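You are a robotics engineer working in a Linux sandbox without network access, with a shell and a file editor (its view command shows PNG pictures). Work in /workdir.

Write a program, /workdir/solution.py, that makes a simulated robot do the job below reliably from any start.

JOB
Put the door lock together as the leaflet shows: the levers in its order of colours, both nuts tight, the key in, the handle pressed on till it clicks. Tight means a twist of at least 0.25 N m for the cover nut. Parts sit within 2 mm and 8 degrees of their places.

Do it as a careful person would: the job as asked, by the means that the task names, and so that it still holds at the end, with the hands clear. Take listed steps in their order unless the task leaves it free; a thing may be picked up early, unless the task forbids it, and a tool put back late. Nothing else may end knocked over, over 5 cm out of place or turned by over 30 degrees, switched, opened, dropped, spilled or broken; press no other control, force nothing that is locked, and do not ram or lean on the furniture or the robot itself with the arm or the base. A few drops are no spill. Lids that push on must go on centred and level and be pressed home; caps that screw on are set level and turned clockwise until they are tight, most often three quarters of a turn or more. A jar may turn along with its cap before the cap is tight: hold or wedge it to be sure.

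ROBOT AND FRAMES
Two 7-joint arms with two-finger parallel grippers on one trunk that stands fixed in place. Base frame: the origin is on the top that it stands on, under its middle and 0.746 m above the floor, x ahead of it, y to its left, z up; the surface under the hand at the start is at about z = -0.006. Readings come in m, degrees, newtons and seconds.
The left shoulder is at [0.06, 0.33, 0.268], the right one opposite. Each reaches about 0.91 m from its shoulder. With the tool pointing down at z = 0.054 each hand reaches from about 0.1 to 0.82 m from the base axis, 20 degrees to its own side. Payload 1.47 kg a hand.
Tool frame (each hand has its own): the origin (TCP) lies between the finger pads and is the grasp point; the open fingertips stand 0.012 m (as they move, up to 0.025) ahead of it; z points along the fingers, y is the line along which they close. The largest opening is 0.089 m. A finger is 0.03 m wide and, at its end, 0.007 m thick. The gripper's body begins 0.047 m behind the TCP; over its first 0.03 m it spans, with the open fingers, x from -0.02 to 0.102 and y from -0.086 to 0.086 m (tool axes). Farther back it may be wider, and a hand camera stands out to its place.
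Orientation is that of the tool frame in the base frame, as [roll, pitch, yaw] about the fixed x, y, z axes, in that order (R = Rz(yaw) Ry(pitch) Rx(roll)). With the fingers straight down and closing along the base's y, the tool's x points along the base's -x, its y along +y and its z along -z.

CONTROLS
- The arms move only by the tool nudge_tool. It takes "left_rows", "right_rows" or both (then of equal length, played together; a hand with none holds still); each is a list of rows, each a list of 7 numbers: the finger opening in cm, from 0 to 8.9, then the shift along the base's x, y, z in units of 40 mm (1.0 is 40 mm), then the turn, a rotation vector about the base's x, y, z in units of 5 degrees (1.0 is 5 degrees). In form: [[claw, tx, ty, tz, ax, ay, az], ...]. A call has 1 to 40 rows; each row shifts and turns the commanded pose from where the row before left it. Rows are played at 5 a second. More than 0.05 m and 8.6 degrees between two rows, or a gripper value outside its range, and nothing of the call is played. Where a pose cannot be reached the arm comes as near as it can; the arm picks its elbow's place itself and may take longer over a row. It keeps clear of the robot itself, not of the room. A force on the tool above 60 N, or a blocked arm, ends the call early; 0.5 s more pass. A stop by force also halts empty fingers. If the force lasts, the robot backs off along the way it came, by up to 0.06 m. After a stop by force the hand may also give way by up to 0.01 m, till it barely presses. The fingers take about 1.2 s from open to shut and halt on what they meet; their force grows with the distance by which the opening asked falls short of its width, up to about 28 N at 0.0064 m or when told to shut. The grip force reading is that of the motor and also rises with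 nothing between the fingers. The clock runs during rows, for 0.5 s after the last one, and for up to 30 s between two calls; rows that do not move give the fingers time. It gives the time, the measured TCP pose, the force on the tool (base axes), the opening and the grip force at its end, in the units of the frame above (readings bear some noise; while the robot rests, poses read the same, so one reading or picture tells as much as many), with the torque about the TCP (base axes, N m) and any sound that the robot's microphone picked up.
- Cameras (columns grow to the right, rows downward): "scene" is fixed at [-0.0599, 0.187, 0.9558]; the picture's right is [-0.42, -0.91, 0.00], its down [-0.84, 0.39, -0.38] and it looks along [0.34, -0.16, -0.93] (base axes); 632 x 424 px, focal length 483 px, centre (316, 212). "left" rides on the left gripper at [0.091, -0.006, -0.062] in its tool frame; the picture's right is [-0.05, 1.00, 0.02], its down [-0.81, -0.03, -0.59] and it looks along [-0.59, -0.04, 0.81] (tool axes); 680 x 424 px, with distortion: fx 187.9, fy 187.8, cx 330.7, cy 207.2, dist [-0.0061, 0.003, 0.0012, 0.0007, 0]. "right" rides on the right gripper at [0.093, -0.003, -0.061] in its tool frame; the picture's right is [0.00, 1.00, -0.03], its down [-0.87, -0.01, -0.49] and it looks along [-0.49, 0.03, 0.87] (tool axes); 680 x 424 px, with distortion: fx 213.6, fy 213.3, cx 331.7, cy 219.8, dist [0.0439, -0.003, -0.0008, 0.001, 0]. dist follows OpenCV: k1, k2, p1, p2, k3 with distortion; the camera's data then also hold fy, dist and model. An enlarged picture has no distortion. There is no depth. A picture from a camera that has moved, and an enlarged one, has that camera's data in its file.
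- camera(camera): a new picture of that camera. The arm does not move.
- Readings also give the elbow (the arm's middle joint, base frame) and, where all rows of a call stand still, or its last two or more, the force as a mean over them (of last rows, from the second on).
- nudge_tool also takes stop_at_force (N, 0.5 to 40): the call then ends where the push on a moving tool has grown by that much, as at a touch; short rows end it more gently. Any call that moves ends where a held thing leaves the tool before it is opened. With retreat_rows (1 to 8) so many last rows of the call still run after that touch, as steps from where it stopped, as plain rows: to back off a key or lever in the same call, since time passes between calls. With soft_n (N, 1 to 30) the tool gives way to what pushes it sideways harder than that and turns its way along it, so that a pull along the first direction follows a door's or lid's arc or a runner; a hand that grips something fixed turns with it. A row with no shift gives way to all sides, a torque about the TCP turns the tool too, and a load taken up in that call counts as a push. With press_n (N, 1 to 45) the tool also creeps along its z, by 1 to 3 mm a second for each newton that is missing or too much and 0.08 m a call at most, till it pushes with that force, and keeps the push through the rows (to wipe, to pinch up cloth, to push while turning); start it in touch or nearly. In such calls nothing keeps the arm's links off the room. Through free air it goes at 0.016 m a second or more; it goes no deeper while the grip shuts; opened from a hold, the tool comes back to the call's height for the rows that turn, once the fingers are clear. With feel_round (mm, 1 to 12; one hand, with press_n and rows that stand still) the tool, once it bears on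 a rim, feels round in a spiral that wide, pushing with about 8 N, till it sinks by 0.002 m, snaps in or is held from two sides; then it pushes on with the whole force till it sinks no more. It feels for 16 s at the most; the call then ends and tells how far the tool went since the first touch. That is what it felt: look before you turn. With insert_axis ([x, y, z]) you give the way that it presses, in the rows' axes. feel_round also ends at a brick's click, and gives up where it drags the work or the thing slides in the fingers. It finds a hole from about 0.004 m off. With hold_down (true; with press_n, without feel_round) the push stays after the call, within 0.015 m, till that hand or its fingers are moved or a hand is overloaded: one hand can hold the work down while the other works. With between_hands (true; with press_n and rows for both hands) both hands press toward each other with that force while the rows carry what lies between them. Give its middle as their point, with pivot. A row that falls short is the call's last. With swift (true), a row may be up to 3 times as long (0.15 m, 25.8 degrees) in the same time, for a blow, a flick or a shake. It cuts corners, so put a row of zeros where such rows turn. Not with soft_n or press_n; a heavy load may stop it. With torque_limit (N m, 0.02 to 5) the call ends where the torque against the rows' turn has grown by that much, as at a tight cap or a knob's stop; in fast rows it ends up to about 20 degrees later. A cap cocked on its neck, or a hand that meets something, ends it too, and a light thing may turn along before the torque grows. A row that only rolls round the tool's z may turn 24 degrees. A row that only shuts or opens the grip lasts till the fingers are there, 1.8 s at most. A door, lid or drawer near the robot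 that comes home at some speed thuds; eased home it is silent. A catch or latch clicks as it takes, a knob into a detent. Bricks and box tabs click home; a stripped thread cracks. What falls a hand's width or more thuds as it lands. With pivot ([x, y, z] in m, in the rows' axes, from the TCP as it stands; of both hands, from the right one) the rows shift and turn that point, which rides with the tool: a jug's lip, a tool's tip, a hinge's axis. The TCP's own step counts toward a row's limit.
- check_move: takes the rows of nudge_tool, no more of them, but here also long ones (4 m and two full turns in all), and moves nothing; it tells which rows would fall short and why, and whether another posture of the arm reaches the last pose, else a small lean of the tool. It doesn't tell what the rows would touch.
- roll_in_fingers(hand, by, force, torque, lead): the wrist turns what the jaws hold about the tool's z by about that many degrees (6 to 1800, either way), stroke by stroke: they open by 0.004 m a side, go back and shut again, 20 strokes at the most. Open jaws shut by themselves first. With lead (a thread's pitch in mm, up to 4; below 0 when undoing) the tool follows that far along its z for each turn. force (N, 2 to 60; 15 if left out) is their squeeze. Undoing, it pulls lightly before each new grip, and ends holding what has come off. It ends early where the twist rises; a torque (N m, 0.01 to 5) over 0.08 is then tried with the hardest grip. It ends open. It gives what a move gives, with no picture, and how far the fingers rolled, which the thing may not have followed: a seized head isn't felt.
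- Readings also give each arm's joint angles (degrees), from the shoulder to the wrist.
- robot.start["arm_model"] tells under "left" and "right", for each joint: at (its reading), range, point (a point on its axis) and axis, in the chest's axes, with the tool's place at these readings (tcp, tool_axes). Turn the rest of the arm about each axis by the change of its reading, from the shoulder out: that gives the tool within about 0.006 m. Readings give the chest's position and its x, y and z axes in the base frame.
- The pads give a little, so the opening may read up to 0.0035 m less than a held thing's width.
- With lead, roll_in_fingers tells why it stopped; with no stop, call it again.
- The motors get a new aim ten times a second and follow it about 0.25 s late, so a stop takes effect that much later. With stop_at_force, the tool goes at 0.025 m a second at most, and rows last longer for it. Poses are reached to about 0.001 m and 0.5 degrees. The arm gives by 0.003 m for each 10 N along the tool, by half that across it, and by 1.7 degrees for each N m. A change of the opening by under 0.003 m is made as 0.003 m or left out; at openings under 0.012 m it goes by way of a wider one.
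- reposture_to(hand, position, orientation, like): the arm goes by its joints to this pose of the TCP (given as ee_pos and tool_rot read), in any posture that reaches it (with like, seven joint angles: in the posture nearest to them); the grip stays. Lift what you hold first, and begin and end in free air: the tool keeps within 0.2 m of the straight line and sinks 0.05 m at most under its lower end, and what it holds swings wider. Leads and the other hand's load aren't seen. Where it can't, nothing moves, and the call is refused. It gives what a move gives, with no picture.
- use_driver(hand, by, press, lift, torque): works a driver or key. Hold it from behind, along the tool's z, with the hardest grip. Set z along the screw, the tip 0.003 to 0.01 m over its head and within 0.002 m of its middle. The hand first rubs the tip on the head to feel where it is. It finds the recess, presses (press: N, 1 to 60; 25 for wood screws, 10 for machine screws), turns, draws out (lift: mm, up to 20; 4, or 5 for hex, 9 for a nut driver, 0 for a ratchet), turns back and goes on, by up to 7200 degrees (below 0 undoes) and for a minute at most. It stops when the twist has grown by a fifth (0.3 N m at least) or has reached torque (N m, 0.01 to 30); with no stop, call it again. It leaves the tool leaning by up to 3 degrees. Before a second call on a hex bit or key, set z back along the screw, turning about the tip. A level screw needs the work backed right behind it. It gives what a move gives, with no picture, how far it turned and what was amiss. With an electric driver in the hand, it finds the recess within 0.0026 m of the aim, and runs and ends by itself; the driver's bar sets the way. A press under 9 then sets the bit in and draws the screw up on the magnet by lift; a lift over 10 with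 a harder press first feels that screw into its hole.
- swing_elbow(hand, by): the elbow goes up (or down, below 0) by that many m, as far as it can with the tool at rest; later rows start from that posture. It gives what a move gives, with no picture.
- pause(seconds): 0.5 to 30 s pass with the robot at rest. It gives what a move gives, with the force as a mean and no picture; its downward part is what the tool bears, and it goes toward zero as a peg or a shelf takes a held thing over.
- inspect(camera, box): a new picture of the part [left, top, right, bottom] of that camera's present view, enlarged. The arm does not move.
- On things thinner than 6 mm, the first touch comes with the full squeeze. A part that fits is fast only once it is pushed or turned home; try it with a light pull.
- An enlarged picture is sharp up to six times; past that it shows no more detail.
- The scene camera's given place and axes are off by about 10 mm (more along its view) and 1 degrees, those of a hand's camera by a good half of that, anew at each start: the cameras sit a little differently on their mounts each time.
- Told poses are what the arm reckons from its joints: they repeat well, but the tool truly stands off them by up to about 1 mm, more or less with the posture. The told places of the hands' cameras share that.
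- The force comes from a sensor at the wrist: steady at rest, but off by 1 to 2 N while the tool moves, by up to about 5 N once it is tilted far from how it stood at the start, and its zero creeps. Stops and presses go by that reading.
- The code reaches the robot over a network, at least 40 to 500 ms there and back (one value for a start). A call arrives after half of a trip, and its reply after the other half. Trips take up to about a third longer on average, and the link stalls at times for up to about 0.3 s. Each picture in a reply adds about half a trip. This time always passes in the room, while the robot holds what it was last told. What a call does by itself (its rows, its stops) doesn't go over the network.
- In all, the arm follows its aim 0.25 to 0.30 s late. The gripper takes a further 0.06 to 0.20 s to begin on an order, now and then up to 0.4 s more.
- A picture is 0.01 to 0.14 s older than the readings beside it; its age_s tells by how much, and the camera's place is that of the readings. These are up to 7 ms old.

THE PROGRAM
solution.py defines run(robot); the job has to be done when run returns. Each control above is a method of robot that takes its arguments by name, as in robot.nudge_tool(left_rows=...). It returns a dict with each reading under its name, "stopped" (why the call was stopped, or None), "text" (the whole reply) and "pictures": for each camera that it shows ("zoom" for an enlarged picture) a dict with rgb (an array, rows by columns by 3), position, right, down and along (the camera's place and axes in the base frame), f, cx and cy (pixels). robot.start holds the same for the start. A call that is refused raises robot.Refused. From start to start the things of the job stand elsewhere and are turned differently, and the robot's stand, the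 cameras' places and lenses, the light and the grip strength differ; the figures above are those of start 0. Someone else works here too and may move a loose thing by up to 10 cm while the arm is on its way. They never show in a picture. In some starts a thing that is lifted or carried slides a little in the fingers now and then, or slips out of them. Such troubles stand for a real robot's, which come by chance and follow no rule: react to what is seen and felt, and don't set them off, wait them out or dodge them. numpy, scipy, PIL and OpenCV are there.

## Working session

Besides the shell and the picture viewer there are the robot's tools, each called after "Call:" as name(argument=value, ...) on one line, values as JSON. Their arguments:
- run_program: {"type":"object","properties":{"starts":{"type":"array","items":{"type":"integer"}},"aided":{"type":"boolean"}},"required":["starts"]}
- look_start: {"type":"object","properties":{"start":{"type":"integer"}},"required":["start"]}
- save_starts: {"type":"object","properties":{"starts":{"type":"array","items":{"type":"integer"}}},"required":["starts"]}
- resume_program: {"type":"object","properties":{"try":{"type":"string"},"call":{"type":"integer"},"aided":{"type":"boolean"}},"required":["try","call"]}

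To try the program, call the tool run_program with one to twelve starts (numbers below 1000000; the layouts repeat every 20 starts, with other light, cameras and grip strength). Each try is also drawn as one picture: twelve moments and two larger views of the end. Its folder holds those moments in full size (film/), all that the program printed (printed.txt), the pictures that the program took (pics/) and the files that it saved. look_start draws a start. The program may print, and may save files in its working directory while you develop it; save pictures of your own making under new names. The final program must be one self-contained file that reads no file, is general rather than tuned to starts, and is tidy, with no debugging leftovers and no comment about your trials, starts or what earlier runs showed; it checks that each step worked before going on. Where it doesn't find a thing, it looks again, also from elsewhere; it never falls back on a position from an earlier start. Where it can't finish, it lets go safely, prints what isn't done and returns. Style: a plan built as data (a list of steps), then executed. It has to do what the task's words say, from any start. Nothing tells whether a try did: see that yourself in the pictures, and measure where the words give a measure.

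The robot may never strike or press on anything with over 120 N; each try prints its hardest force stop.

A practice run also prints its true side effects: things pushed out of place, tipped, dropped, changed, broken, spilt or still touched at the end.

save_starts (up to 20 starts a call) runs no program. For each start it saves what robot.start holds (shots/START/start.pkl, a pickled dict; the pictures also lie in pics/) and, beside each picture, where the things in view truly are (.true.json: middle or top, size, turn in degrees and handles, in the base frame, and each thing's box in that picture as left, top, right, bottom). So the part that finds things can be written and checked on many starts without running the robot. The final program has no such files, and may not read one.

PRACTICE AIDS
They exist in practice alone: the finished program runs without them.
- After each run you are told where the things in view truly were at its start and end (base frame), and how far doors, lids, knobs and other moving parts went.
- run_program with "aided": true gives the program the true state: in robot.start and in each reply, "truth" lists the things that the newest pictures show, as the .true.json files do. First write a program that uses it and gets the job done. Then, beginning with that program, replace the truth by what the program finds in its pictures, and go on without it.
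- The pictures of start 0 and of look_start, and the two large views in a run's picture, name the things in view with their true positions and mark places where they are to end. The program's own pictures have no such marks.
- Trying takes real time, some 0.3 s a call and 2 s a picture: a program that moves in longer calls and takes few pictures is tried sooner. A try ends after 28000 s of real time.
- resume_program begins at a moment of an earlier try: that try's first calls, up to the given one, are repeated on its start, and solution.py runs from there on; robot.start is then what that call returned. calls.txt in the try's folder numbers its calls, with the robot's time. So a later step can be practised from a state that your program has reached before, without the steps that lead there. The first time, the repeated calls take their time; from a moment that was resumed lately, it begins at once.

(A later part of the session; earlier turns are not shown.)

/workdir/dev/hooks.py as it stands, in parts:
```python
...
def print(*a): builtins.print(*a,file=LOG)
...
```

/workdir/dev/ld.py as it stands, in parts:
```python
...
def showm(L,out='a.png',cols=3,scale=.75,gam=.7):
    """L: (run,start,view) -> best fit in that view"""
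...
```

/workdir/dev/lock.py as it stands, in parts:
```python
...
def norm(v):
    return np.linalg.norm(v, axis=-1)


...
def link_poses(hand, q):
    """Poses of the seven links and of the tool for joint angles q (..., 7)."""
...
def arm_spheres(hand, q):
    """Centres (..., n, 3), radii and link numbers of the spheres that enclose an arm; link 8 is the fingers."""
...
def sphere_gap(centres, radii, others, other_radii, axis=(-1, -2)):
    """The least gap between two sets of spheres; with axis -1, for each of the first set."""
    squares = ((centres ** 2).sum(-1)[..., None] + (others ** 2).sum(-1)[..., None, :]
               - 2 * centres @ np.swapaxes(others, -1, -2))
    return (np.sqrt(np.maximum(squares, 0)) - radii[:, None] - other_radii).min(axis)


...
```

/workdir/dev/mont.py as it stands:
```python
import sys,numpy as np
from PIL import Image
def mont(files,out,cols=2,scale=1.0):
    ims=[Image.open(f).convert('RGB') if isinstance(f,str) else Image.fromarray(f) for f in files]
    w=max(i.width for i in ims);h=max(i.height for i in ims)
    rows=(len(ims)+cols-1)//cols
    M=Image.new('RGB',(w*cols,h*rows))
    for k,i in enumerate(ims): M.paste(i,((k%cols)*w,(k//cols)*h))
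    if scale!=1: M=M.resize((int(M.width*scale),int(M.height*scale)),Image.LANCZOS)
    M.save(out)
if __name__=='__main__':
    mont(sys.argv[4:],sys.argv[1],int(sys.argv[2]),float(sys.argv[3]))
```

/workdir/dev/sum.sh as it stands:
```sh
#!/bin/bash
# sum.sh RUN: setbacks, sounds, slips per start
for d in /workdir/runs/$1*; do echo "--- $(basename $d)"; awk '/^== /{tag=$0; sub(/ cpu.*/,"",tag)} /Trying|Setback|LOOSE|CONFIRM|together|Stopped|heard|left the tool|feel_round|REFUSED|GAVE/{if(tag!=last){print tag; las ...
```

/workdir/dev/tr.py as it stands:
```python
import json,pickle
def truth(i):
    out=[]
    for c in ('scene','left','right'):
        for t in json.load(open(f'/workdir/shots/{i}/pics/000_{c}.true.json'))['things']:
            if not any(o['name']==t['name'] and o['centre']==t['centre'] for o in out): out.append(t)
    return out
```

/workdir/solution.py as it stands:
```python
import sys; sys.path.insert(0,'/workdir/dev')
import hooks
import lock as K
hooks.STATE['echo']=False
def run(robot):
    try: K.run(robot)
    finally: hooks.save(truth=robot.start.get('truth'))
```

```bash
cd /workdir; dev/sum.sh 037 200
```

```text
--- 037_start61
      fit8 v43 spring: 0.19 seen 690 [-2.62 -0.98  3.28 -0.09  1.95  1.69] 1.0s CONFIRM
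      fit9 v45 spring: 0.20 seen 686 [ 0.25  0.84  2.08 -0.92  2.65  1.08] 0.9s CONFIRM
      fit10 v47 spring: 0.19 seen 691 [-1.55 -1.55  0.89  0.17 -0.22 -0.18] 0.9s CONFIRM
      fit11 v53 spring: 0.20 seen 693 [-2.13 -0.31 -0.2   0.06 -1.16  0.82] 1.0s CONFIRM
      fit12 v55 spring: 0.23 seen 690 [-2.71 -0.06  0.62 -0.04  0.63  0.82] 0.9s CONFIRM
      fit13 v57 spring: 0.19 seen 711 [-2.41 -0.66 -0.34  0.03 -5.14  0.51] 1.0s CONFIRM
      fit14 v63 spring: 0.14 seen 695 [ 0.46 -0.6  -0.65  0.77 -1.88 -1.31] 1.0s CONFIRM
      fit15 v65 spring: 0.15 seen 689 [-0.42  1.42 -0.57 -0.19  0.34 -1.21] 1.0s CONFIRM
      fit16 v67 spring: 0.12 seen 691 [ 2.33  1.16 -1.23 -0.25  3.13  0.8 ] 1.0s CONFIRM
      fit17 v77 spring: 0.02 seen 686 [ 0.06  0.36 -0.23  0.01  0.35 -0.35] 1.0s CONFIRM
      fit18 v79 spring: 0.02 seen 688 [-1.3   0.28 -0.27  0.04 -0.47 -0.14] 1.0s CONFIRM
      fit19 v85 spring: 0.51 seen 685 [  5.81   0.75 -12.17  -1.42   5.79   1.06] 1.0s CONFIRM
== set_in latch bolt call 159
   #183 t244 l nudge [309.9 -69.8  32.2] g29.9 F [-0.3  0.3  0.4] {'press_n': 5, 'insert_axis': [0, 0, -1], 'feel_round': 3} the left tool went since the first touch: [-0.0015, -0.0015, -0.0224] stopp
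== set_in spring call 217
   LOOSE spring [226.96 140.3    0.53  -2.24   5.3   19.45]
PRINT Setback: the fingers met something beside the spring.
   #226 t305 r nudge [ 387.  -302.2   51.8] g34.3 F [0.3 0.4 0.7]  stopped in row 2 (right hand): the held thing left the tool; the commanded pose is now the measured one
      fit42 v113 spring: 0.58 seen 688 [ 1.15  0.55 -9.9  -1.63  0.25 -2.68] 1.0s CONFIRM
   LOOSE spring [228.12 141.75   2.89  -1.54  -0.16  11.59]
PRINT Setback: the fingers met something beside the spring.
      fit45 v125 spring: 0.58 seen 696 [-1.69 -1.36 -7.01  0.98 -4.32 -0.35] 1.0s CONFIRM
   LOOSE spring [226.27 140.98   5.44   1.54  -4.41  11.51]
PRINT Setback: the fingers met something beside the spring.
      fit48 v137 spring: 0.29 seen 693 [-3.04 -0.25  1.85 -1.   -2.04 -0.77] 1.0s CONFIRM
      fit49 v139 spring: 0.30 seen 688 [-0.07  1.78 -5.08 -0.1   1.06 -1.04] 1.0s CONFIRM
      fit50 v141 spring: 0.28 seen 689 [ 0.04 -0.49  0.18 -0.53  0.86 -1.44] 0.9s CONFIRM
      fit51 v159 spring: 0.19 seen 689 [-1.92  0.84  0.47  0.74  0.65 -1.15] 1.0s CONFIRM
      fit52 v161 spring: 0.23 seen 698 [-1.01  0.18  2.38 -0.39 -2.37  0.65] 0.9s CONFIRM
      fit53 v163 spring: 0.25 seen 694 [ 3.08 -0.83 -5.35  1.38 -1.22  0.31] 1.0s CONFIRM
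      fit54 v173 spring: 0.17 seen 697 [-2.15 -1.04 -2.26 -0.09  3.05  0.42] 1.0s CONFIRM
      fit55 v175 spring: 0.16 seen 694 [-1.32 -0.59 -0.44 -0.65  1.04  0.22] 0.9s CONFIRM
      fit56 v177 spring: 0.18 seen 695 [ 1.14 -1.55  1.78  0.42  1.47  0.53] 1.0s CONFIRM
      fit57 v183 spring: 0.02 seen 684 [ 2.14  0.26  0.24 -0.05  0.26  0.04] 1.0s CONFIRM
      fit58 v185 spring: 0.02 seen 686 [ 0.1  -0.21  0.13  0.01 -0.29  0.  ] 1.0s CONFIRM
PRINT Stopped: the spring is nowhere to be found. Not done: put the spring in, tuck the spring down, put the dead bolt in, put the first lever in, put the second lever in, put the third lever in, put 
--- 037_start62
      fit8 v39 latch bolt: 0.74 seen 445 [ 0.05  0.64 -0.2   0.    0.07  0.03] 0.0s CONFIRM
== set_in dead bolt call 152
   #167 REFUSED the robot refused reposture_to: it found no way there; nothing moved
   #169 REFUSED the robot refused reposture_to: it found no way there; nothing moved
== set_in spacer call 292
PRINT Setback: the fingers met something beside the spacer.
      fit86 v122 spacer: 0.71 seen 360 [0.24 0.08 0.65 5.17 0.6  0.04] 0.5s CONFIRM
   LOOSE spacer [ 26.67 291.81 -16.4    5.22   0.77   3.06]
PRINT Setback: the fingers met something beside the spacer.
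      fit89 v130 spacer: 0.72 seen 360 [ 0.3  -0.1   1.24  5.28  0.84  0.07] 0.0s CONFIRM
   LOOSE spacer [ 26.45 291.6  -15.95   5.33   1.01   3.09]
PRINT Setback: the fingers met something beside the spacer.
      fit92 v138 spacer: 0.71 seen 360 [ 0.54  0.09 -0.31  5.04  0.5   0.04] 0.5s CONFIRM
   LOOSE spacer [ 26.62 291.73 -17.45   5.1    0.66   3.06]
PRINT Setback: the fingers met something beside the spacer.
      fit95 v146 spacer: 0.67 seen 361 [0.19 0.2  0.14 5.3  0.93 0.16] 0.5s CONFIRM
   LOOSE spacer [ 26.23 292.25 -16.92   5.34   1.1    3.18]
PRINT Setback: the fingers met something beside the spacer.
      fit98 v154 spacer: 0.69 seen 360 [ 0.45 -0.04 -0.36  4.81  0.74  0.12] 0.5s CONFIRM
   LOOSE spacer [ 26.39 291.85 -17.46   4.87   0.9    3.15]
== set_in key call 905
   #936 t1439 r nudge [ 203.7 -443.5   81.6] g4.4 F [ 0.2 -0.2  0.1] {'press_n': 5, 'insert_axis': [0, 0, -1], 'feel_round': 3} the right tool went since the first touch: [0.0015, 0.0, -0.0106] stoppe
== press_home handle call 1029
   #1040 t1585 r nudge [ 272.3 -400.7  112.9] g0.0 F [-0.6 -1.3 13.3]  heard: snap
PRINT The lock is together.
--- 037_start68
      fit8 v43 cover: 0.86 seen 723 [-0.27 -0.13 -0.44 -0.03 -0.14  0.01] 0.0s CONFIRM
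== set_in follower call 98
   #113 REFUSED the robot refused reposture_to: it found no way there; nothing moved
   #115 REFUSED the robot refused reposture_to: it found no way there; nothing moved
== set_in cover call 343
   LOOSE cover [ 192.1  -156.12   -9.42   -0.44   -0.32 -161.46]
PRINT Setback: the case is not where it should be.
      fit100 v140 case: 0.62 seen 3793 [-0.23 -0.18  0.23 -0.05  0.01 -0.05] 0.7s CONFIRM
PRINT Setback: the case is not where it should be.
      fit105 v150 case: 0.61 seen 3787 [ 0.01  0.03  0.32 -0.04 -0.03 -0.04] 0.7s CONFIRM
PRINT Setback: the case is not where it should be.
      fit110 v160 case: 0.62 seen 3786 [-0.13 -0.15  0.11 -0.05 -0.03 -0.05] 0.7s CONFIRM
PRINT Setback: the case is not where it should be.
      fit115 v170 case: 0.64 seen 3783 [-0.23  0.15 -0.04 -0.05 -0.05 -0.04] 0.7s CONFIRM
PRINT Setback: the case is not where it should be.
      fit118 v178 case: 0.63 seen 3792 [-0.23  0.49  0.19 -0.06 -0.03 -0.05] 0.7s CONFIRM
PRINT Setback: the case is not where it should be.
PRINT Stopped: 6 attempts to put the cover on failed. Not done: put the cover on, put the first nut on, tighten the first nut, put the second nut on, tighten the second nut, put the key in, put the sp
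--- 037_start75
== set_in follower call 73
   #74 REFUSED the robot refused reposture_to: it found no way there; nothing moved
   #76 REFUSED the robot refused reposture_to: it found no way there; nothing moved
   #78 REFUSED the robot refused reposture_to: it found no way there; nothing moved
   #80 REFUSED the robot refused reposture_to: it found no way there; nothing moved
PRINT Setback: the robot refused reposture_to: it found no way there; nothing moved.
   #81 REFUSED the robot refused reposture_to: it found no way there; nothing moved
PRINT Setback: the robot refused reposture_to: it found no way there; nothing moved.
   #82 REFUSED the robot refused reposture_to: it found no way there; nothing moved
   #84 REFUSED the robot refused reposture_to: it found no way there; nothing moved
PRINT Setback: the robot refused reposture_to: it found no way there; nothing moved.
   #89 REFUSED the robot refused reposture_to: it found no way there; nothing moved
PRINT Setback: the robot refused reposture_to: it found no way there; nothing moved.
   #90 REFUSED the robot refused reposture_to: it found no way there; nothing moved
   #91 REFUSED the robot refused reposture_to: it found no way there; nothing moved
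PRINT Setback: the robot refused reposture_to: it found no way there; nothing moved.
   #92 REFUSED the robot refused reposture_to: it found no way there; nothing moved
   #93 REFUSED the robot refused reposture_to: it found no way there; nothing moved
PRINT Setback: the robot refused reposture_to: it found no way there; nothing moved.
PRINT Stopped: 6 attempts to put the follower in failed. Not done: put the follower in, put the spring in, tuck the spring down, put the dead bolt in, put the first lever in, put the second lever in, 
```

```bash
cd /workdir; export OMP_NUM_THREADS=1; grep -E "cand (spring|stand|key|spindle|handle)" runs/037_start61/log.txt | head -8 | cut -c1-200; awk '/== set_in spring/{p=1} p' runs/037_start61/log.txt | head -16 | cut -c1-200;  awk '/== set_in spacer/{p=1} p' runs/037_start62/log.txt | head -14 | cut -c1-200; grep -B3 "case is not" runs/037_start68/log.txt | head -4 | cut -c1-200; cd dev; python -c "
from ld import *
showm([(37,61,43),(37,61,85),(37,61,113),(37,61,137),(37,62,116),(37,62,122),(37,68,134),(37,68,133),(37,68,132)])"
```

```text
   cand stand 0.69(379,-256,-8 y-86 t0) 0.45(390,-255,-8 y93 t0) 0.37(380,-267,-8 y-86 t0) 0.33(362,-257,-8 y-86 t0) 4s
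   cand stand 0.63(379,-257,-8 y-86 t0) 0.42(376,-257,-8 y-86 t0) 0.40(379,-261,-8 y-86 t0) 0.37(384,-256,-8 y-86 t0) 0.34(379,-248,-8 y-86 t0) 2s
   cand handle 0.67(425,-309,11 y-92 t0) 0.42(424,-309,12 y-96 t0) 0.37(424,-332,12 y-91 t0) 0.35(424,-309,11 y-107 t0) 0.34(424,-309,12 y-85 t0) 1s
   cand spring 0.41(382,-300,17 y-90 t0) 0.38(382,-293,17 y-92 t0) 0.36(383,-304,17 y-87 t0) 0.34(383,-287,17 y-90 t0) 0.30(383,-308,17 y-90 t0) 1s
   cand spring  0s
   cand spring  2s
   cand spring 0.33(245,172,20 y159 t0) 0.32(251,175,-3 y158 t0) 0.32(249,173,4 y157 t0) 0.32(243,170,28 y160 t0) 0.32(247,171,12 y166 t0) 2s
   cand spring 0.32(429,-225,20 y171 t0) 0.32(428,-243,12 y171 t0) 0.32(428,-225,28 y178 t0) 0.32(429,-226,12 y173 t0) 0.31(428,-247,4 y173 t0) 3s
== set_in spring call 217 cpu 85
   LOOSE spring [226.96 140.3    0.53  -2.24   5.3   19.45]
   choose right [ 0.  0. -3.  0.  0. 90.] lean -20 at [ 384. -296.    5.    3.    6.  -87.]
   #218 t295 r repos [ 387.4 -299.3  121.4] g23.1 F [0.4 0.1 0.4] [-49. -49.  59. 164.  71.  49. -48.] cl43  
      fit40 v106 spring: 0.69 seen 108 [ 1.89 -0.4   0.18  0.12  0.03 -1.17] 1.4s 
   #220 t297 r nudge [ 387.2 -298.4  121.4] g32.0 F [0.4 0.4 0.5]  
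   #221 t299 r nudge [ 387.5 -302.4   52.2] g32.0 F [0.4 0.3 0.4]  
      fit41 v107 spring: 0.71 seen 93 [  3.95  -3.13   0.33   1.13   0.27 -11.07] 1.4s 
   #223 t301 r nudge [ 386.4 -302.4   45.9] g34.3 F [-1.2  5.8 19.6]  
   #224 t302 r pause [ 386.7 -302.8   45.7] g34.3 F [-0.4  5.3 16.6] {'seconds': 0.6} 
   #225 t304 r nudge [ 387.3 -303.1   47.2] g29.2 F [-3.7 -1.3 15. ] {'stop_at_force': 5} stopped in row 2 (right hand) TOUCH
PRINT Setback: the fingers met something beside the spring.
   #226 t305 r nudge [ 387.  -302.2   51.8] g34.3 F [0.3 0.4 0.7]  stopped in row 2 (right hand): the held thing left the tool; the commanded pose is now the measured one
   #227 t307 r repos [ 478.5 -124.4  186.1] g31.6 F [0.7 0.1 0.7] [-35. -20.  57. 145.  79.  34. -46.] cl96  
   #228 t311 r repos [ 220.3 -331.4  577.5] g31.6 F [0.1 0.5 0.3] [-38. -35.  19.  80.  -0. 135.   1.] cl101  
   #229 t313 l repos [406.8 267.5 550.8] g34.3 F [ 0.1  0.1 -0.3] [-11. -16.   0.  80.   2. 108.  -3.] cl133  
== set_in spacer call 292 cpu 65
   choose right [0. 0. 1. 0. 0. 0.] lean 0 at [ 282. -134.    0.    0.    0.   30.]
   #293 t434 r repos [ 281.8 -133.6  131. ] g29.6 F [ 0.   0.2 -0.2] [ 41. -26.   0. 159.  -0.  47.  12.] cl122  
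      fit84 v115 spacer: 0.86 seen 167 [ 1.14  0.83 -0.09  0.02 -0.03 -0.02] 0.0s 
   #295 t435 r nudge [ 281.6 -133.6  130.7] g29.6 F [-0.1  0.2 -0.5]  
   #296 t436 r nudge [ 281.7 -133.1   45.9] g29.6 F [-0.1 -0.1  0.1]  
      fit85 v116 spacer: 0.86 seen 153 [-0.3  -0.55  0.02  0.01 -0.05 -0.01] 0.0s 
   #298 t438 r nudge [ 281.6 -133.    33.8] g29.6 F [0.  0.1 0.3]  
   #299 t439 r pause [ 281.5 -133.1   33.7] g29.6 F [-0.1  0.1  0.1] {'seconds': 0.6} 
   #300 t441 r nudge [ 281.7 -132.9   31. ] g30.0 F [-0.3  0.   0. ] {'stop_at_force': 3} stopped in row 7 (right hand) TOUCH
PRINT Setback: the fingers met something beside the spacer.
   #301 t443 r nudge [ 282.  -133.   125.2] g29.6 F [ 0.   0.3 -0.2]  
   #302 t446 r repos [ 220.  -331.5  578.3] g29.6 F [0.1 0.2 0.2] [-38. -35.  19.  80.  -1. 135.   1.] cl125  
   #303 t450 l repos [ 322.1 -135.8  195.9] g88.8 F [-2.   0.2  1.6] [-36.  27. -15.  90. -22.  81. 131.] cl125  
      fit98 v133 cover: 0.80 seen 271 [-0.18  0.02 -0.   -0.01 -0.23  0.02] 0.1s 
      held [-0.15 -0.26 -0.35  0.18 -0.2  -0.02] to seat [-0.24 -0.09 29.31 -0.02 -0.45  0.16]
      fit99 v134 case: 0.37 seen 51 [-0.02  1.7  -0.    0.    0.    0.1 ] 2.8s 
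PRINT Setback: the case is not where it should be.
```

View /workdir/dev/a.png

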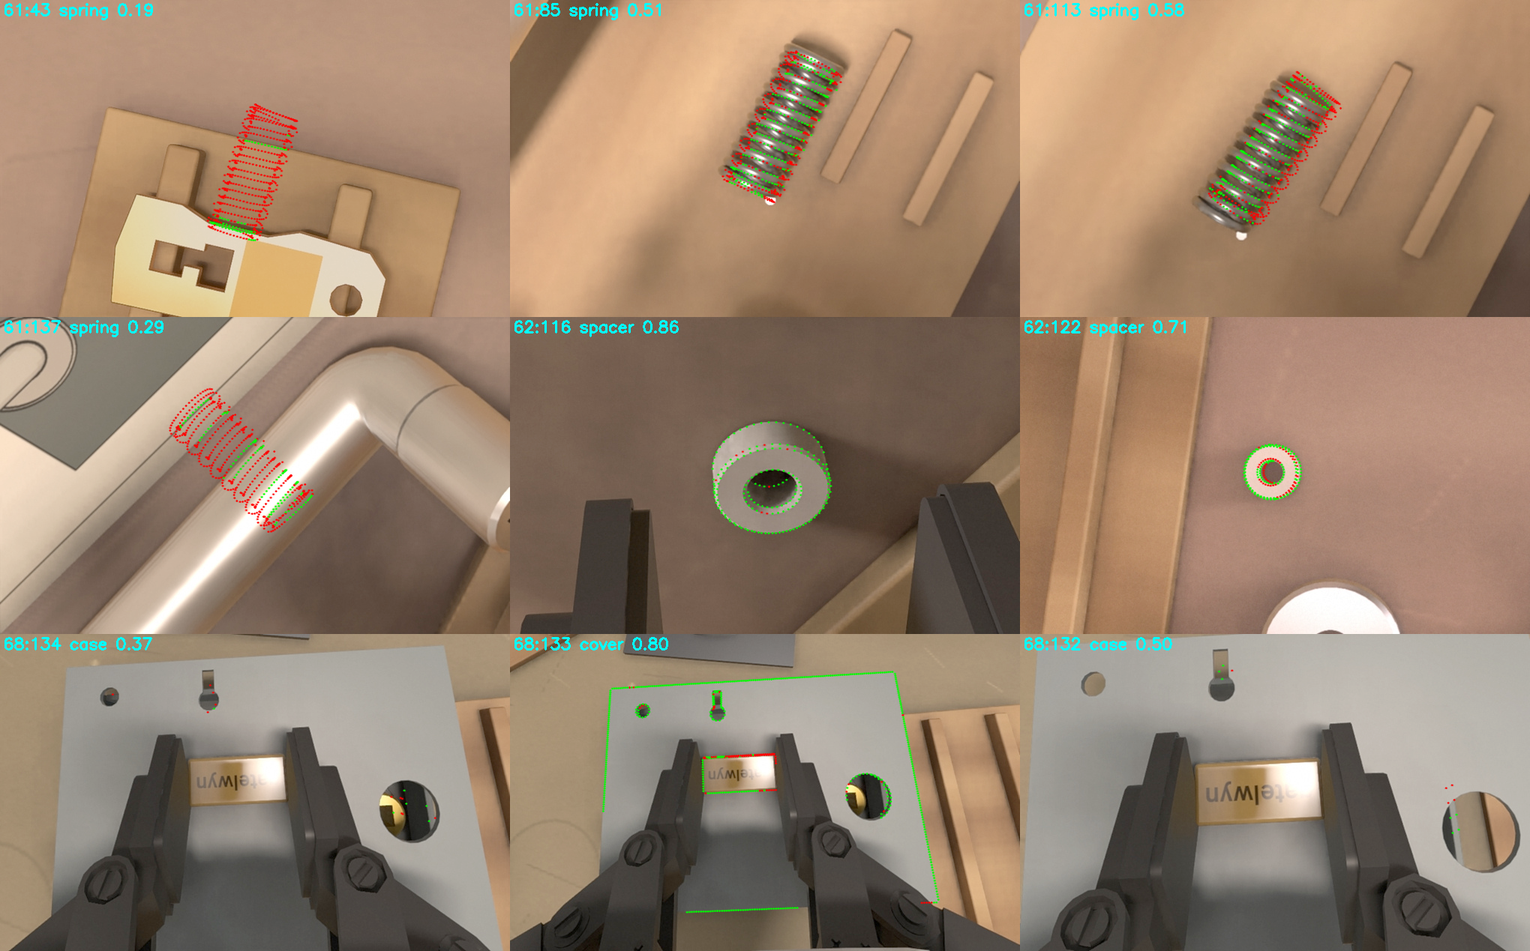

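```bash
cd /workdir; awk '/== set_in follower/{p=1} p' runs/037_start75/log.txt | cut -c1-150 | sed 's/the robot refused reposture_to//' | grep -v PRINT; grep -E -B2 -A2 "#(167|169) " runs/037_start62/log.txt | cut -c1-150;  grep -E -B2 -A2 "#(113|115) " runs/037_start68/log.txt | cut -c1-150; cat runs/030_start35/printed.txt | head -40 | cut -c1-250; cat runs/030_start35/solution.py | head -40
```

```text
== set_in follower call 73 cpu 46
   choose left [ 0.  0. 20.  0.  0. 30.] lean 28 at [120. 265.  -8.   0.   0. -79.]
   #74 REFUSED : it found no way there; nothing moved
   #75 t132 l repos [247.1 124.1 250. ] g34.7 F [ 0.3 -0.1 -0.4] [-77. -37.  20. 143.  17.  80. -54.] cl133  
   #76 REFUSED : it found no way there; nothing moved
   #77 t134 l repos [191.3 212.5 210. ] g34.7 F [ 0.2 -0.8 -0.4] [-89. -60.  35. 155.  24.  95. -51.] cl85  
   #78 REFUSED : it found no way there; nothing moved
   #79 t136 l repos [156.7 241.8 178.3] g34.7 F [ 0.2 -0.4 -0.6] [-96. -71.  43. 161.  27. 102. -49.] cl49  
   #80 REFUSED : it found no way there; nothing moved
   choose left [ 0.  0. 20.  0.  0. 30.] lean 28 at [120. 265.  -8.   0.   0. -79.]
   #81 REFUSED : it found no way there; nothing moved
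   choose left [ 0.  0. 16.  0.  0.  0.] lean 28 at [120. 265.  -8.   0.   0. -79.]
   #82 REFUSED : it found no way there; nothing moved
   #83 t141 l repos [132.4 256.6 164.9] g34.7 F [ 0.1 -1.1 -0.3] [-116.  -87.   52.  163.   33.  116.  -52.] cl19  
   #84 REFUSED : it found no way there; nothing moved
   choose left [  0.   0.  20.  -0.  -0. -90.] lean -45 at [120. 265.  -8.   0.   0. -79.]
   #85 t145 l repos [203.8 362.4 225.8] g34.7 F [ 0.  -0.3 -0.2] [-101.  -88.   55.  144.   31.  138.   -4.] cl39  
   #86 t147 l repos [184.2 371.7 225.1] g34.7 F [ 0.  -0.5  0. ] [-90. -85.  58. 144.  27. 135.  36.] cl39  
   #87 t149 l repos [167.8 376.4 224.4] g34.7 F [ 0.3 -0.3 -0.2] [-78. -80.  62. 144.  24. 130.  79.] cl27  
   #88 t151 l repos [156.2 376.9 222.4] g34.7 F [ 0.2 -0.5 -0.2] [-67. -76.  65. 145.  21. 126. 121.] cl21  
   #89 REFUSED : it found no way there; nothing moved
   choose left [  0.   0.  20.  -0.  -0. -90.] lean -45 at [120. 265.  -8.   0.   0. -79.]
   #90 REFUSED : it found no way there; nothing moved
   #91 REFUSED : it found no way there; nothing moved
   choose left [  0.   0.  20.  -0.  -0. -90.] lean -45 at [120. 265.  -8.   0.   0. -79.]
   #92 REFUSED : it found no way there; nothing moved
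   #93 REFUSED : it found no way there; nothing moved
   #94 t159 l repos [296.9 350.1 593.7] g34.7 F [ 0.  -0.5 -0.5] [  4. -20.   0.  70.   0. 130.  -0.] cl133  
      held [-0.01  0.09  0.03 -0.07  0.02 -0.12] to seat [-56.11 195.29  96.13  -0.33  -0.12  16.08]
   #166 t253 r repos [ 323.9 -436.3  253. ] g34.0 F [ 0.3  0.1 -1.7] [-34. -42.  10. 148.   7.  70. 160.] cl107  
   #167 REFUSED the robot refused reposture_to: it found no way there; nothing moved
   #168 t255 r repos [ 264.7 -342.6  158.5] g34.0 F [-0.8 -0.9 -2.8] [  3.  -8. -40. 147.  25.  90. 135.] cl68  
   #169 REFUSED the robot refused reposture_to: it found no way there; nothing moved
   #170 t256 r repos [ 249.2 -336.5  146.9] g34.0 F [-0.9 -0.5 -2.9] [ 19.   8. -63. 146.  33. 100. 123.] cl53  
   #171 t258 r repos [ 259.5 -355.1  153.4] g34.0 F [-0.9 -0.4 -2.8] [ 38.  26. -89. 146.  43. 110. 108.] cl54  
      held [-0.13 -0.04 -0.19  0.12  0.38  0.09] to seat [-240.78   55.14   97.23   -0.29    0.5     0.5 ]
   #112 t177 r repos [166.3 -80.1 253.8] g18.9 F [-0.4  0.  -0.8] [ 56. -45.   7. 150.   8.  72. 146.] cl105  
   #113 REFUSED the robot refused reposture_to: it found no way there; nothing moved
   #114 t179 r repos [  73.9 -159.1  156.2] g18.9 F [ 2.6 -0.6 -2.7] [ 84.  -6. -39. 150.  24.  94. 110.] cl51  
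   #115 REFUSED the robot refused reposture_to: it found no way there; nothing moved
   #116 t181 r repos [  71.5 -179.   151.7] g18.9 F [ 3.3 -0.5 -3.1] [100.  12. -64. 150.  31. 105.  94.] cl23  
   #117 t182 r repos [  96.6 -171.   165.5] g18.9 F [ 2.9 -0.5 -2.6] [121.  34. -94. 149.  40. 118.  75.] cl28  
import sys; sys.path.insert(0,'/workdir/dev')
import hooks
from lock import *
import re
hooks.STATE['verbose']=False
def run(robot):
    b=Bench(robot);L,R=b.arms
    def test(arm,base,az,lean,roll,z):
        ax=pose(*SHOULDER[base][:2],z,az)
        tool=lambda d: ax@pose(d)@rotation(1,lean)@pose(yaw=roll)@DOWN@pose(z=-fingertip(25))
        c,q=b.room.best_posture(arm.hand,tool(230))
        if c==np.inf: return print('skip',arm.hand,base,az,lean,roll)
        try: arm.travel(q);arm.grip(25)
        except Setback as e: return print(e)
        r=robot.check_move(**{arm.hand+'_rows':[[2.5,*(-ax[:3,0]*5/40),0,0,0]]*36})
        t=r['text'].split('\n')[0];m=re.search(r'rows? (\d+)',t)
        if not m: return print(t[:300])
        d=230-5*int(m[1])
        for dd in np.arange(230,d-1,-5):
            try: q=nearest_posture(arm.hand,tool(dd),q)
            except ValueError: print('noik',dd);break
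        c,rad,l=arm_spheres(arm.hand,q);c2,r2,l2=arm_spheres(base,q if base==arm.hand else arm.other.joints)
        g=sphere_gap(c,rad,c2[l2<2],r2[l2<2],-1)
        print(arm.hand,base,az,lean,roll,'d',d,{int(k):int(g[l==k].min()) for k in (4,5,7,8)},'i7',g[l==7].argmin(),q.round(),'|',t[:200])
    for lean,roll in ((0,0),(0,90),(0,180),(0,-90),(20,0),(35,90),(35,-90),(45,180),(30,180),(60,180)):
        test(R,'left',-60,lean,roll,130)
    for lean,roll in ((0,0),(0,90),(0,-90),(20,0),(35,90),(35,-90),(45,180),(30,180),(60,180)):
        test(L,'left',-40,lean,roll,130)
```

```bash
cd /workdir; cat runs/030_start35/printed.txt runs/030_start35/log.txt | head -40 | cut -c1-250; cd dev; python - <<'EOF'
from ld import *
def rep(h,q):
    q=np.array(q,float);c,r,k=arm_spheres(h,q)
    g=sphere_gap(c,r,c[k<2],r[k<2],-1);g0=sphere_gap(c,r,c[k<1],r[k<1],-1)
    print(q.round(),link_poses(h,q)[-1][:3,3].round(),{int(j):(int(g[k==j].min()),int(g0[k==j].min())) for j in (3,4,5,7,8)},'pole',int((norm(c[:,:2]-(-40,0))-r).min()))
for q in ([-96,-71,43,161,27,102,-49],[-103,-82,51,167,30,109,-47],[-116,-87,52,163,33,116,-52],[-136,-103,61,165,39,130,-55],[-67,-76,65,145,21,126,121]): rep('left',q)
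EOF
```

```text
PRINT right left -60 0 0 d 175 {4: 146, 5: 31, 7: 20, 8: 51} i7 0 [ 99.  14. -20. 113.   6.  54. 136.] | right hand would fall short: row 11, 12, 13, 14, 15, 16, 17, 18, 19, 20, 21, 22, 23, 24, 25, 26, 27, 28, 29, 30, 31, 32, 33, 34, 35, 36 (row 11: 
PRINT right left -60 0 90 d 165 {4: 138, 5: 22, 7: 2, 8: 22} i7 1 [ 93.  15. -13. 111.   4.  54.  48.] | right hand would fall short: row 13, 14, 15, 16, 17, 18, 19, 20, 21, 22, 23, 24, 25, 26, 27, 28, 29, 30, 31, 32, 33, 34, 35, 36 (row 13: the arm 
PRINT right left -60 0 180 d 220 {4: 189, 5: 72, 7: 12, 8: 91} i7 8 [ 83.   7.  -7. 121.   1.  52. -44.] | right hand would fall short: row 2, 3, 4, 5, 6, 7, 8, 9, 10, 11, 12, 13, 14, 15, 16, 17, 18, 19, 20, 21, 22, 23, 24, 25, 26, 27, 28, 29, 30, 31
PRINT right left -60 0 -90 d 170 {4: 142, 5: 26, 7: 6, 8: 26} i7 4 [  92.   14.  -12.  112.    4.   54. -132.] | right hand would fall short: row 12, 13, 14, 15, 16, 17, 18, 19, 20, 21, 22, 23, 24, 25, 26, 27, 28, 29, 30, 31, 32, 33, 34, 35, 36 (row 
PRINT right left -60 20 0 d 130 {4: 156, 5: 43, 7: 24, 8: 37} i7 0 [-41. -23. 116. 120.  51.  45. 104.] | right hand would fall short: row 20, 21, 22, 23, 24, 25, 26, 27, 28, 29, 30, 31, 32, 33, 34, 35, 36 (row 20: the arm would meet the other arm; s
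PRINT right left -60 35 90 d 95 {4: 149, 5: 47, 7: -2, 8: 3} i7 1 [-34. -36. 104. 121.  85.  54.  -8.] | right hand would fall short: row 27, 28, 29, 30, 31, 32, 33, 34, 35, 36 (row 27: the arm would meet the other arm; short by 0.005 m and 0.0 degre
PRINT right left -60 35 -90 d 100 {4: 123, 5: 51, 7: 0, 8: 6} i7 4 [ 107.   42.  -54.   99. -100.  -61.  -12.] | right hand would fall short: row 26, 27, 28, 29, 30, 31, 32, 33, 34, 35, 36 (row 26: the arm would meet the other arm; short by 0.005 m a
PRINT right left -60 45 180 d 120 {4: 188, 5: 94, 7: -6, 8: 59} i7 8 [ 149.   41.  -83.  130.  102.   64. -112.] | right hand would fall short: row 22, 23, 24, 25, 26, 27, 28, 29, 30, 31, 32, 33, 34, 35, 36 (row 22: the arm would meet the other arm; 
PRINT right left -60 30 180 d 155 {4: 199, 5: 93, 7: -5, 8: 69} i7 8 [-36. -16. 109. 129.  64.  40. -92.] | right hand would fall short: row 15, 16, 17, 18, 19, 20, 21, 22, 23, 24, 25, 26, 27, 28, 29, 30, 31, 32, 33, 34, 35, 36 (row 15: the arm would
PRINT right left -60 60 180 d 85 {4: 216, 5: 94, 7: -6, 8: 35} i7 8 [ 10.  55.  59. 121. -98. -13.  24.] | right hand would fall short: row 29, 30, 31, 32, 33, 34, 35, 36 (row 29: the arm would meet the other arm; short by 0.005 m and 0.0 degrees; no
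PRINT left left -40 0 0 d 120 {4: 78, 5: 6, 7: -6, 8: 21} i7 0 [   4.  -43.  -24.  162.  161.  -59. -144.] | left hand would fall short: row 22, 23, 24, 25, 26, 27, 28, 29, 30, 31, 32, 33, 34, 35, 36 (row 22: the arm would meet the robot's body; shor
PRINT left left -40 0 90 d 125 {4: 90, 5: 40, 7: 10, 8: 13} i7 4 [ -83.  -41.   24.  162. -161.  -58.   56.] | left hand would fall short: row 21, 22, 23, 24, 25, 26, 27, 28, 29, 30, 31, 32, 33, 34, 35, 36 (row 21: the arm would meet the robot's body
PRINT left left -40 0 -90 d 130 {4: 56, 5: 45, 7: 15, 8: 18} i7 1 [ -94. -107.   38.  175.   39.  111.   40.] | left hand would fall short: row 20, 21, 22, 23, 24, 25, 26, 27, 28, 29, 30, 31, 32, 33, 34, 35, 36 (row 20: the arm would meet the robot's
PRINT left left -40 20 0 d 75 {4: 59, 5: 48, 7: 28, 8: 13} i7 2 [-40. -69.   0. 173.   0.  95.   0.] | left hand would fall short: row 31, 32, 33, 34, 35, 36 (row 31: the arm would meet the robot's body; short by 0.005 m and 0.0 degrees; no clear pos
PRINT left left -40 35 90 d 80 {4: 81, 5: 92, 7: 28, 8: 13} i7 4 [-37. -41.  -4. 165.  -1.  91. -88.] | left hand would fall short: row 30, 31, 32, 33, 34, 35, 36 (row 30: the arm would meet the robot's body; short by 0.004 m and 0.0 degrees; no clea
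PRINT left left -40 35 -90 d 80 {4: 81, 5: 92, 7: 28, 8: 13} i7 1 [-43. -41.   4. 165.   1.  91.  88.] | left hand would fall short: row 30, 31, 32, 33, 34, 35, 36 (row 30: the arm would meet the robot's body; short by 0.004 m and 0.0 degrees; no cle
PRINT left left -40 45 180 d 75 {4: 100, 5: 111, 7: 3, 8: 22} i7 8 [-108.  -66.   68.  158.   28.  107.  132.] | left hand would fall short: row 31, 32, 33, 34, 35, 36 (row 31: the arm would meet the robot's body; short by 0.004 m and 0.0 degrees; no
PRINT left left -40 30 180 d 110 {4: 93, 5: 109, 7: 4, 8: 52} i7 8 [-100.  -68.   56.  160.   30.  102.  136.] | left hand would fall short: row 24, 25, 26, 27, 28, 29, 30, 31, 32, 33, 34, 35, 36 (row 24: the arm would meet the robot's body; short by
PRINT left left -40 60 180 d 100 {4: 72, 5: 98, 7: -9, 8: 50} i7 8 [ 55.  40. -94. 146.  19. 102. 148.] | left hand would fall short: row 26, 27, 28, 29, 30, 31, 32, 33, 34, 35, 36 (row 26: the arm would meet the robot's body; short by 0.005 m and 0.
[-96. -71.  43. 161.  27. 102. -49.] [156. 242. 179.] {3: (48, 170), 4: (92, 147), 5: (103, 103), 7: (75, 75), 8: (65, 65)} pole 245
[-103.  -82.   51.  167.   30.  109.  -47.] [117. 266. 150.] {3: (46, 155), 4: (76, 125), 5: (67, 67), 7: (40, 40), 8: (23, 23)} pole 236
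[-116.  -87.   52.  163.   33.  116.  -52.] [131. 261. 163.] {3: (48, 165), 4: (87, 140), 5: (78, 78), 7: (48, 48), 8: (32, 32)} pole 235
[-136. -103.   61.  165.   39.  130.  -55.] [119. 272. 139.] {3: (47, 160), 4: (82, 133), 5: (61, 61), 7: (24, 24), 8: (12, 12)} pole 184
[-67. -76.  65. 145.  21. 126. 121.] [157. 377. 222.] {3: (48, 206), 4: (125, 198), 5: (139, 139), 7: (49, 49), 8: (40, 40)} pole 244
```

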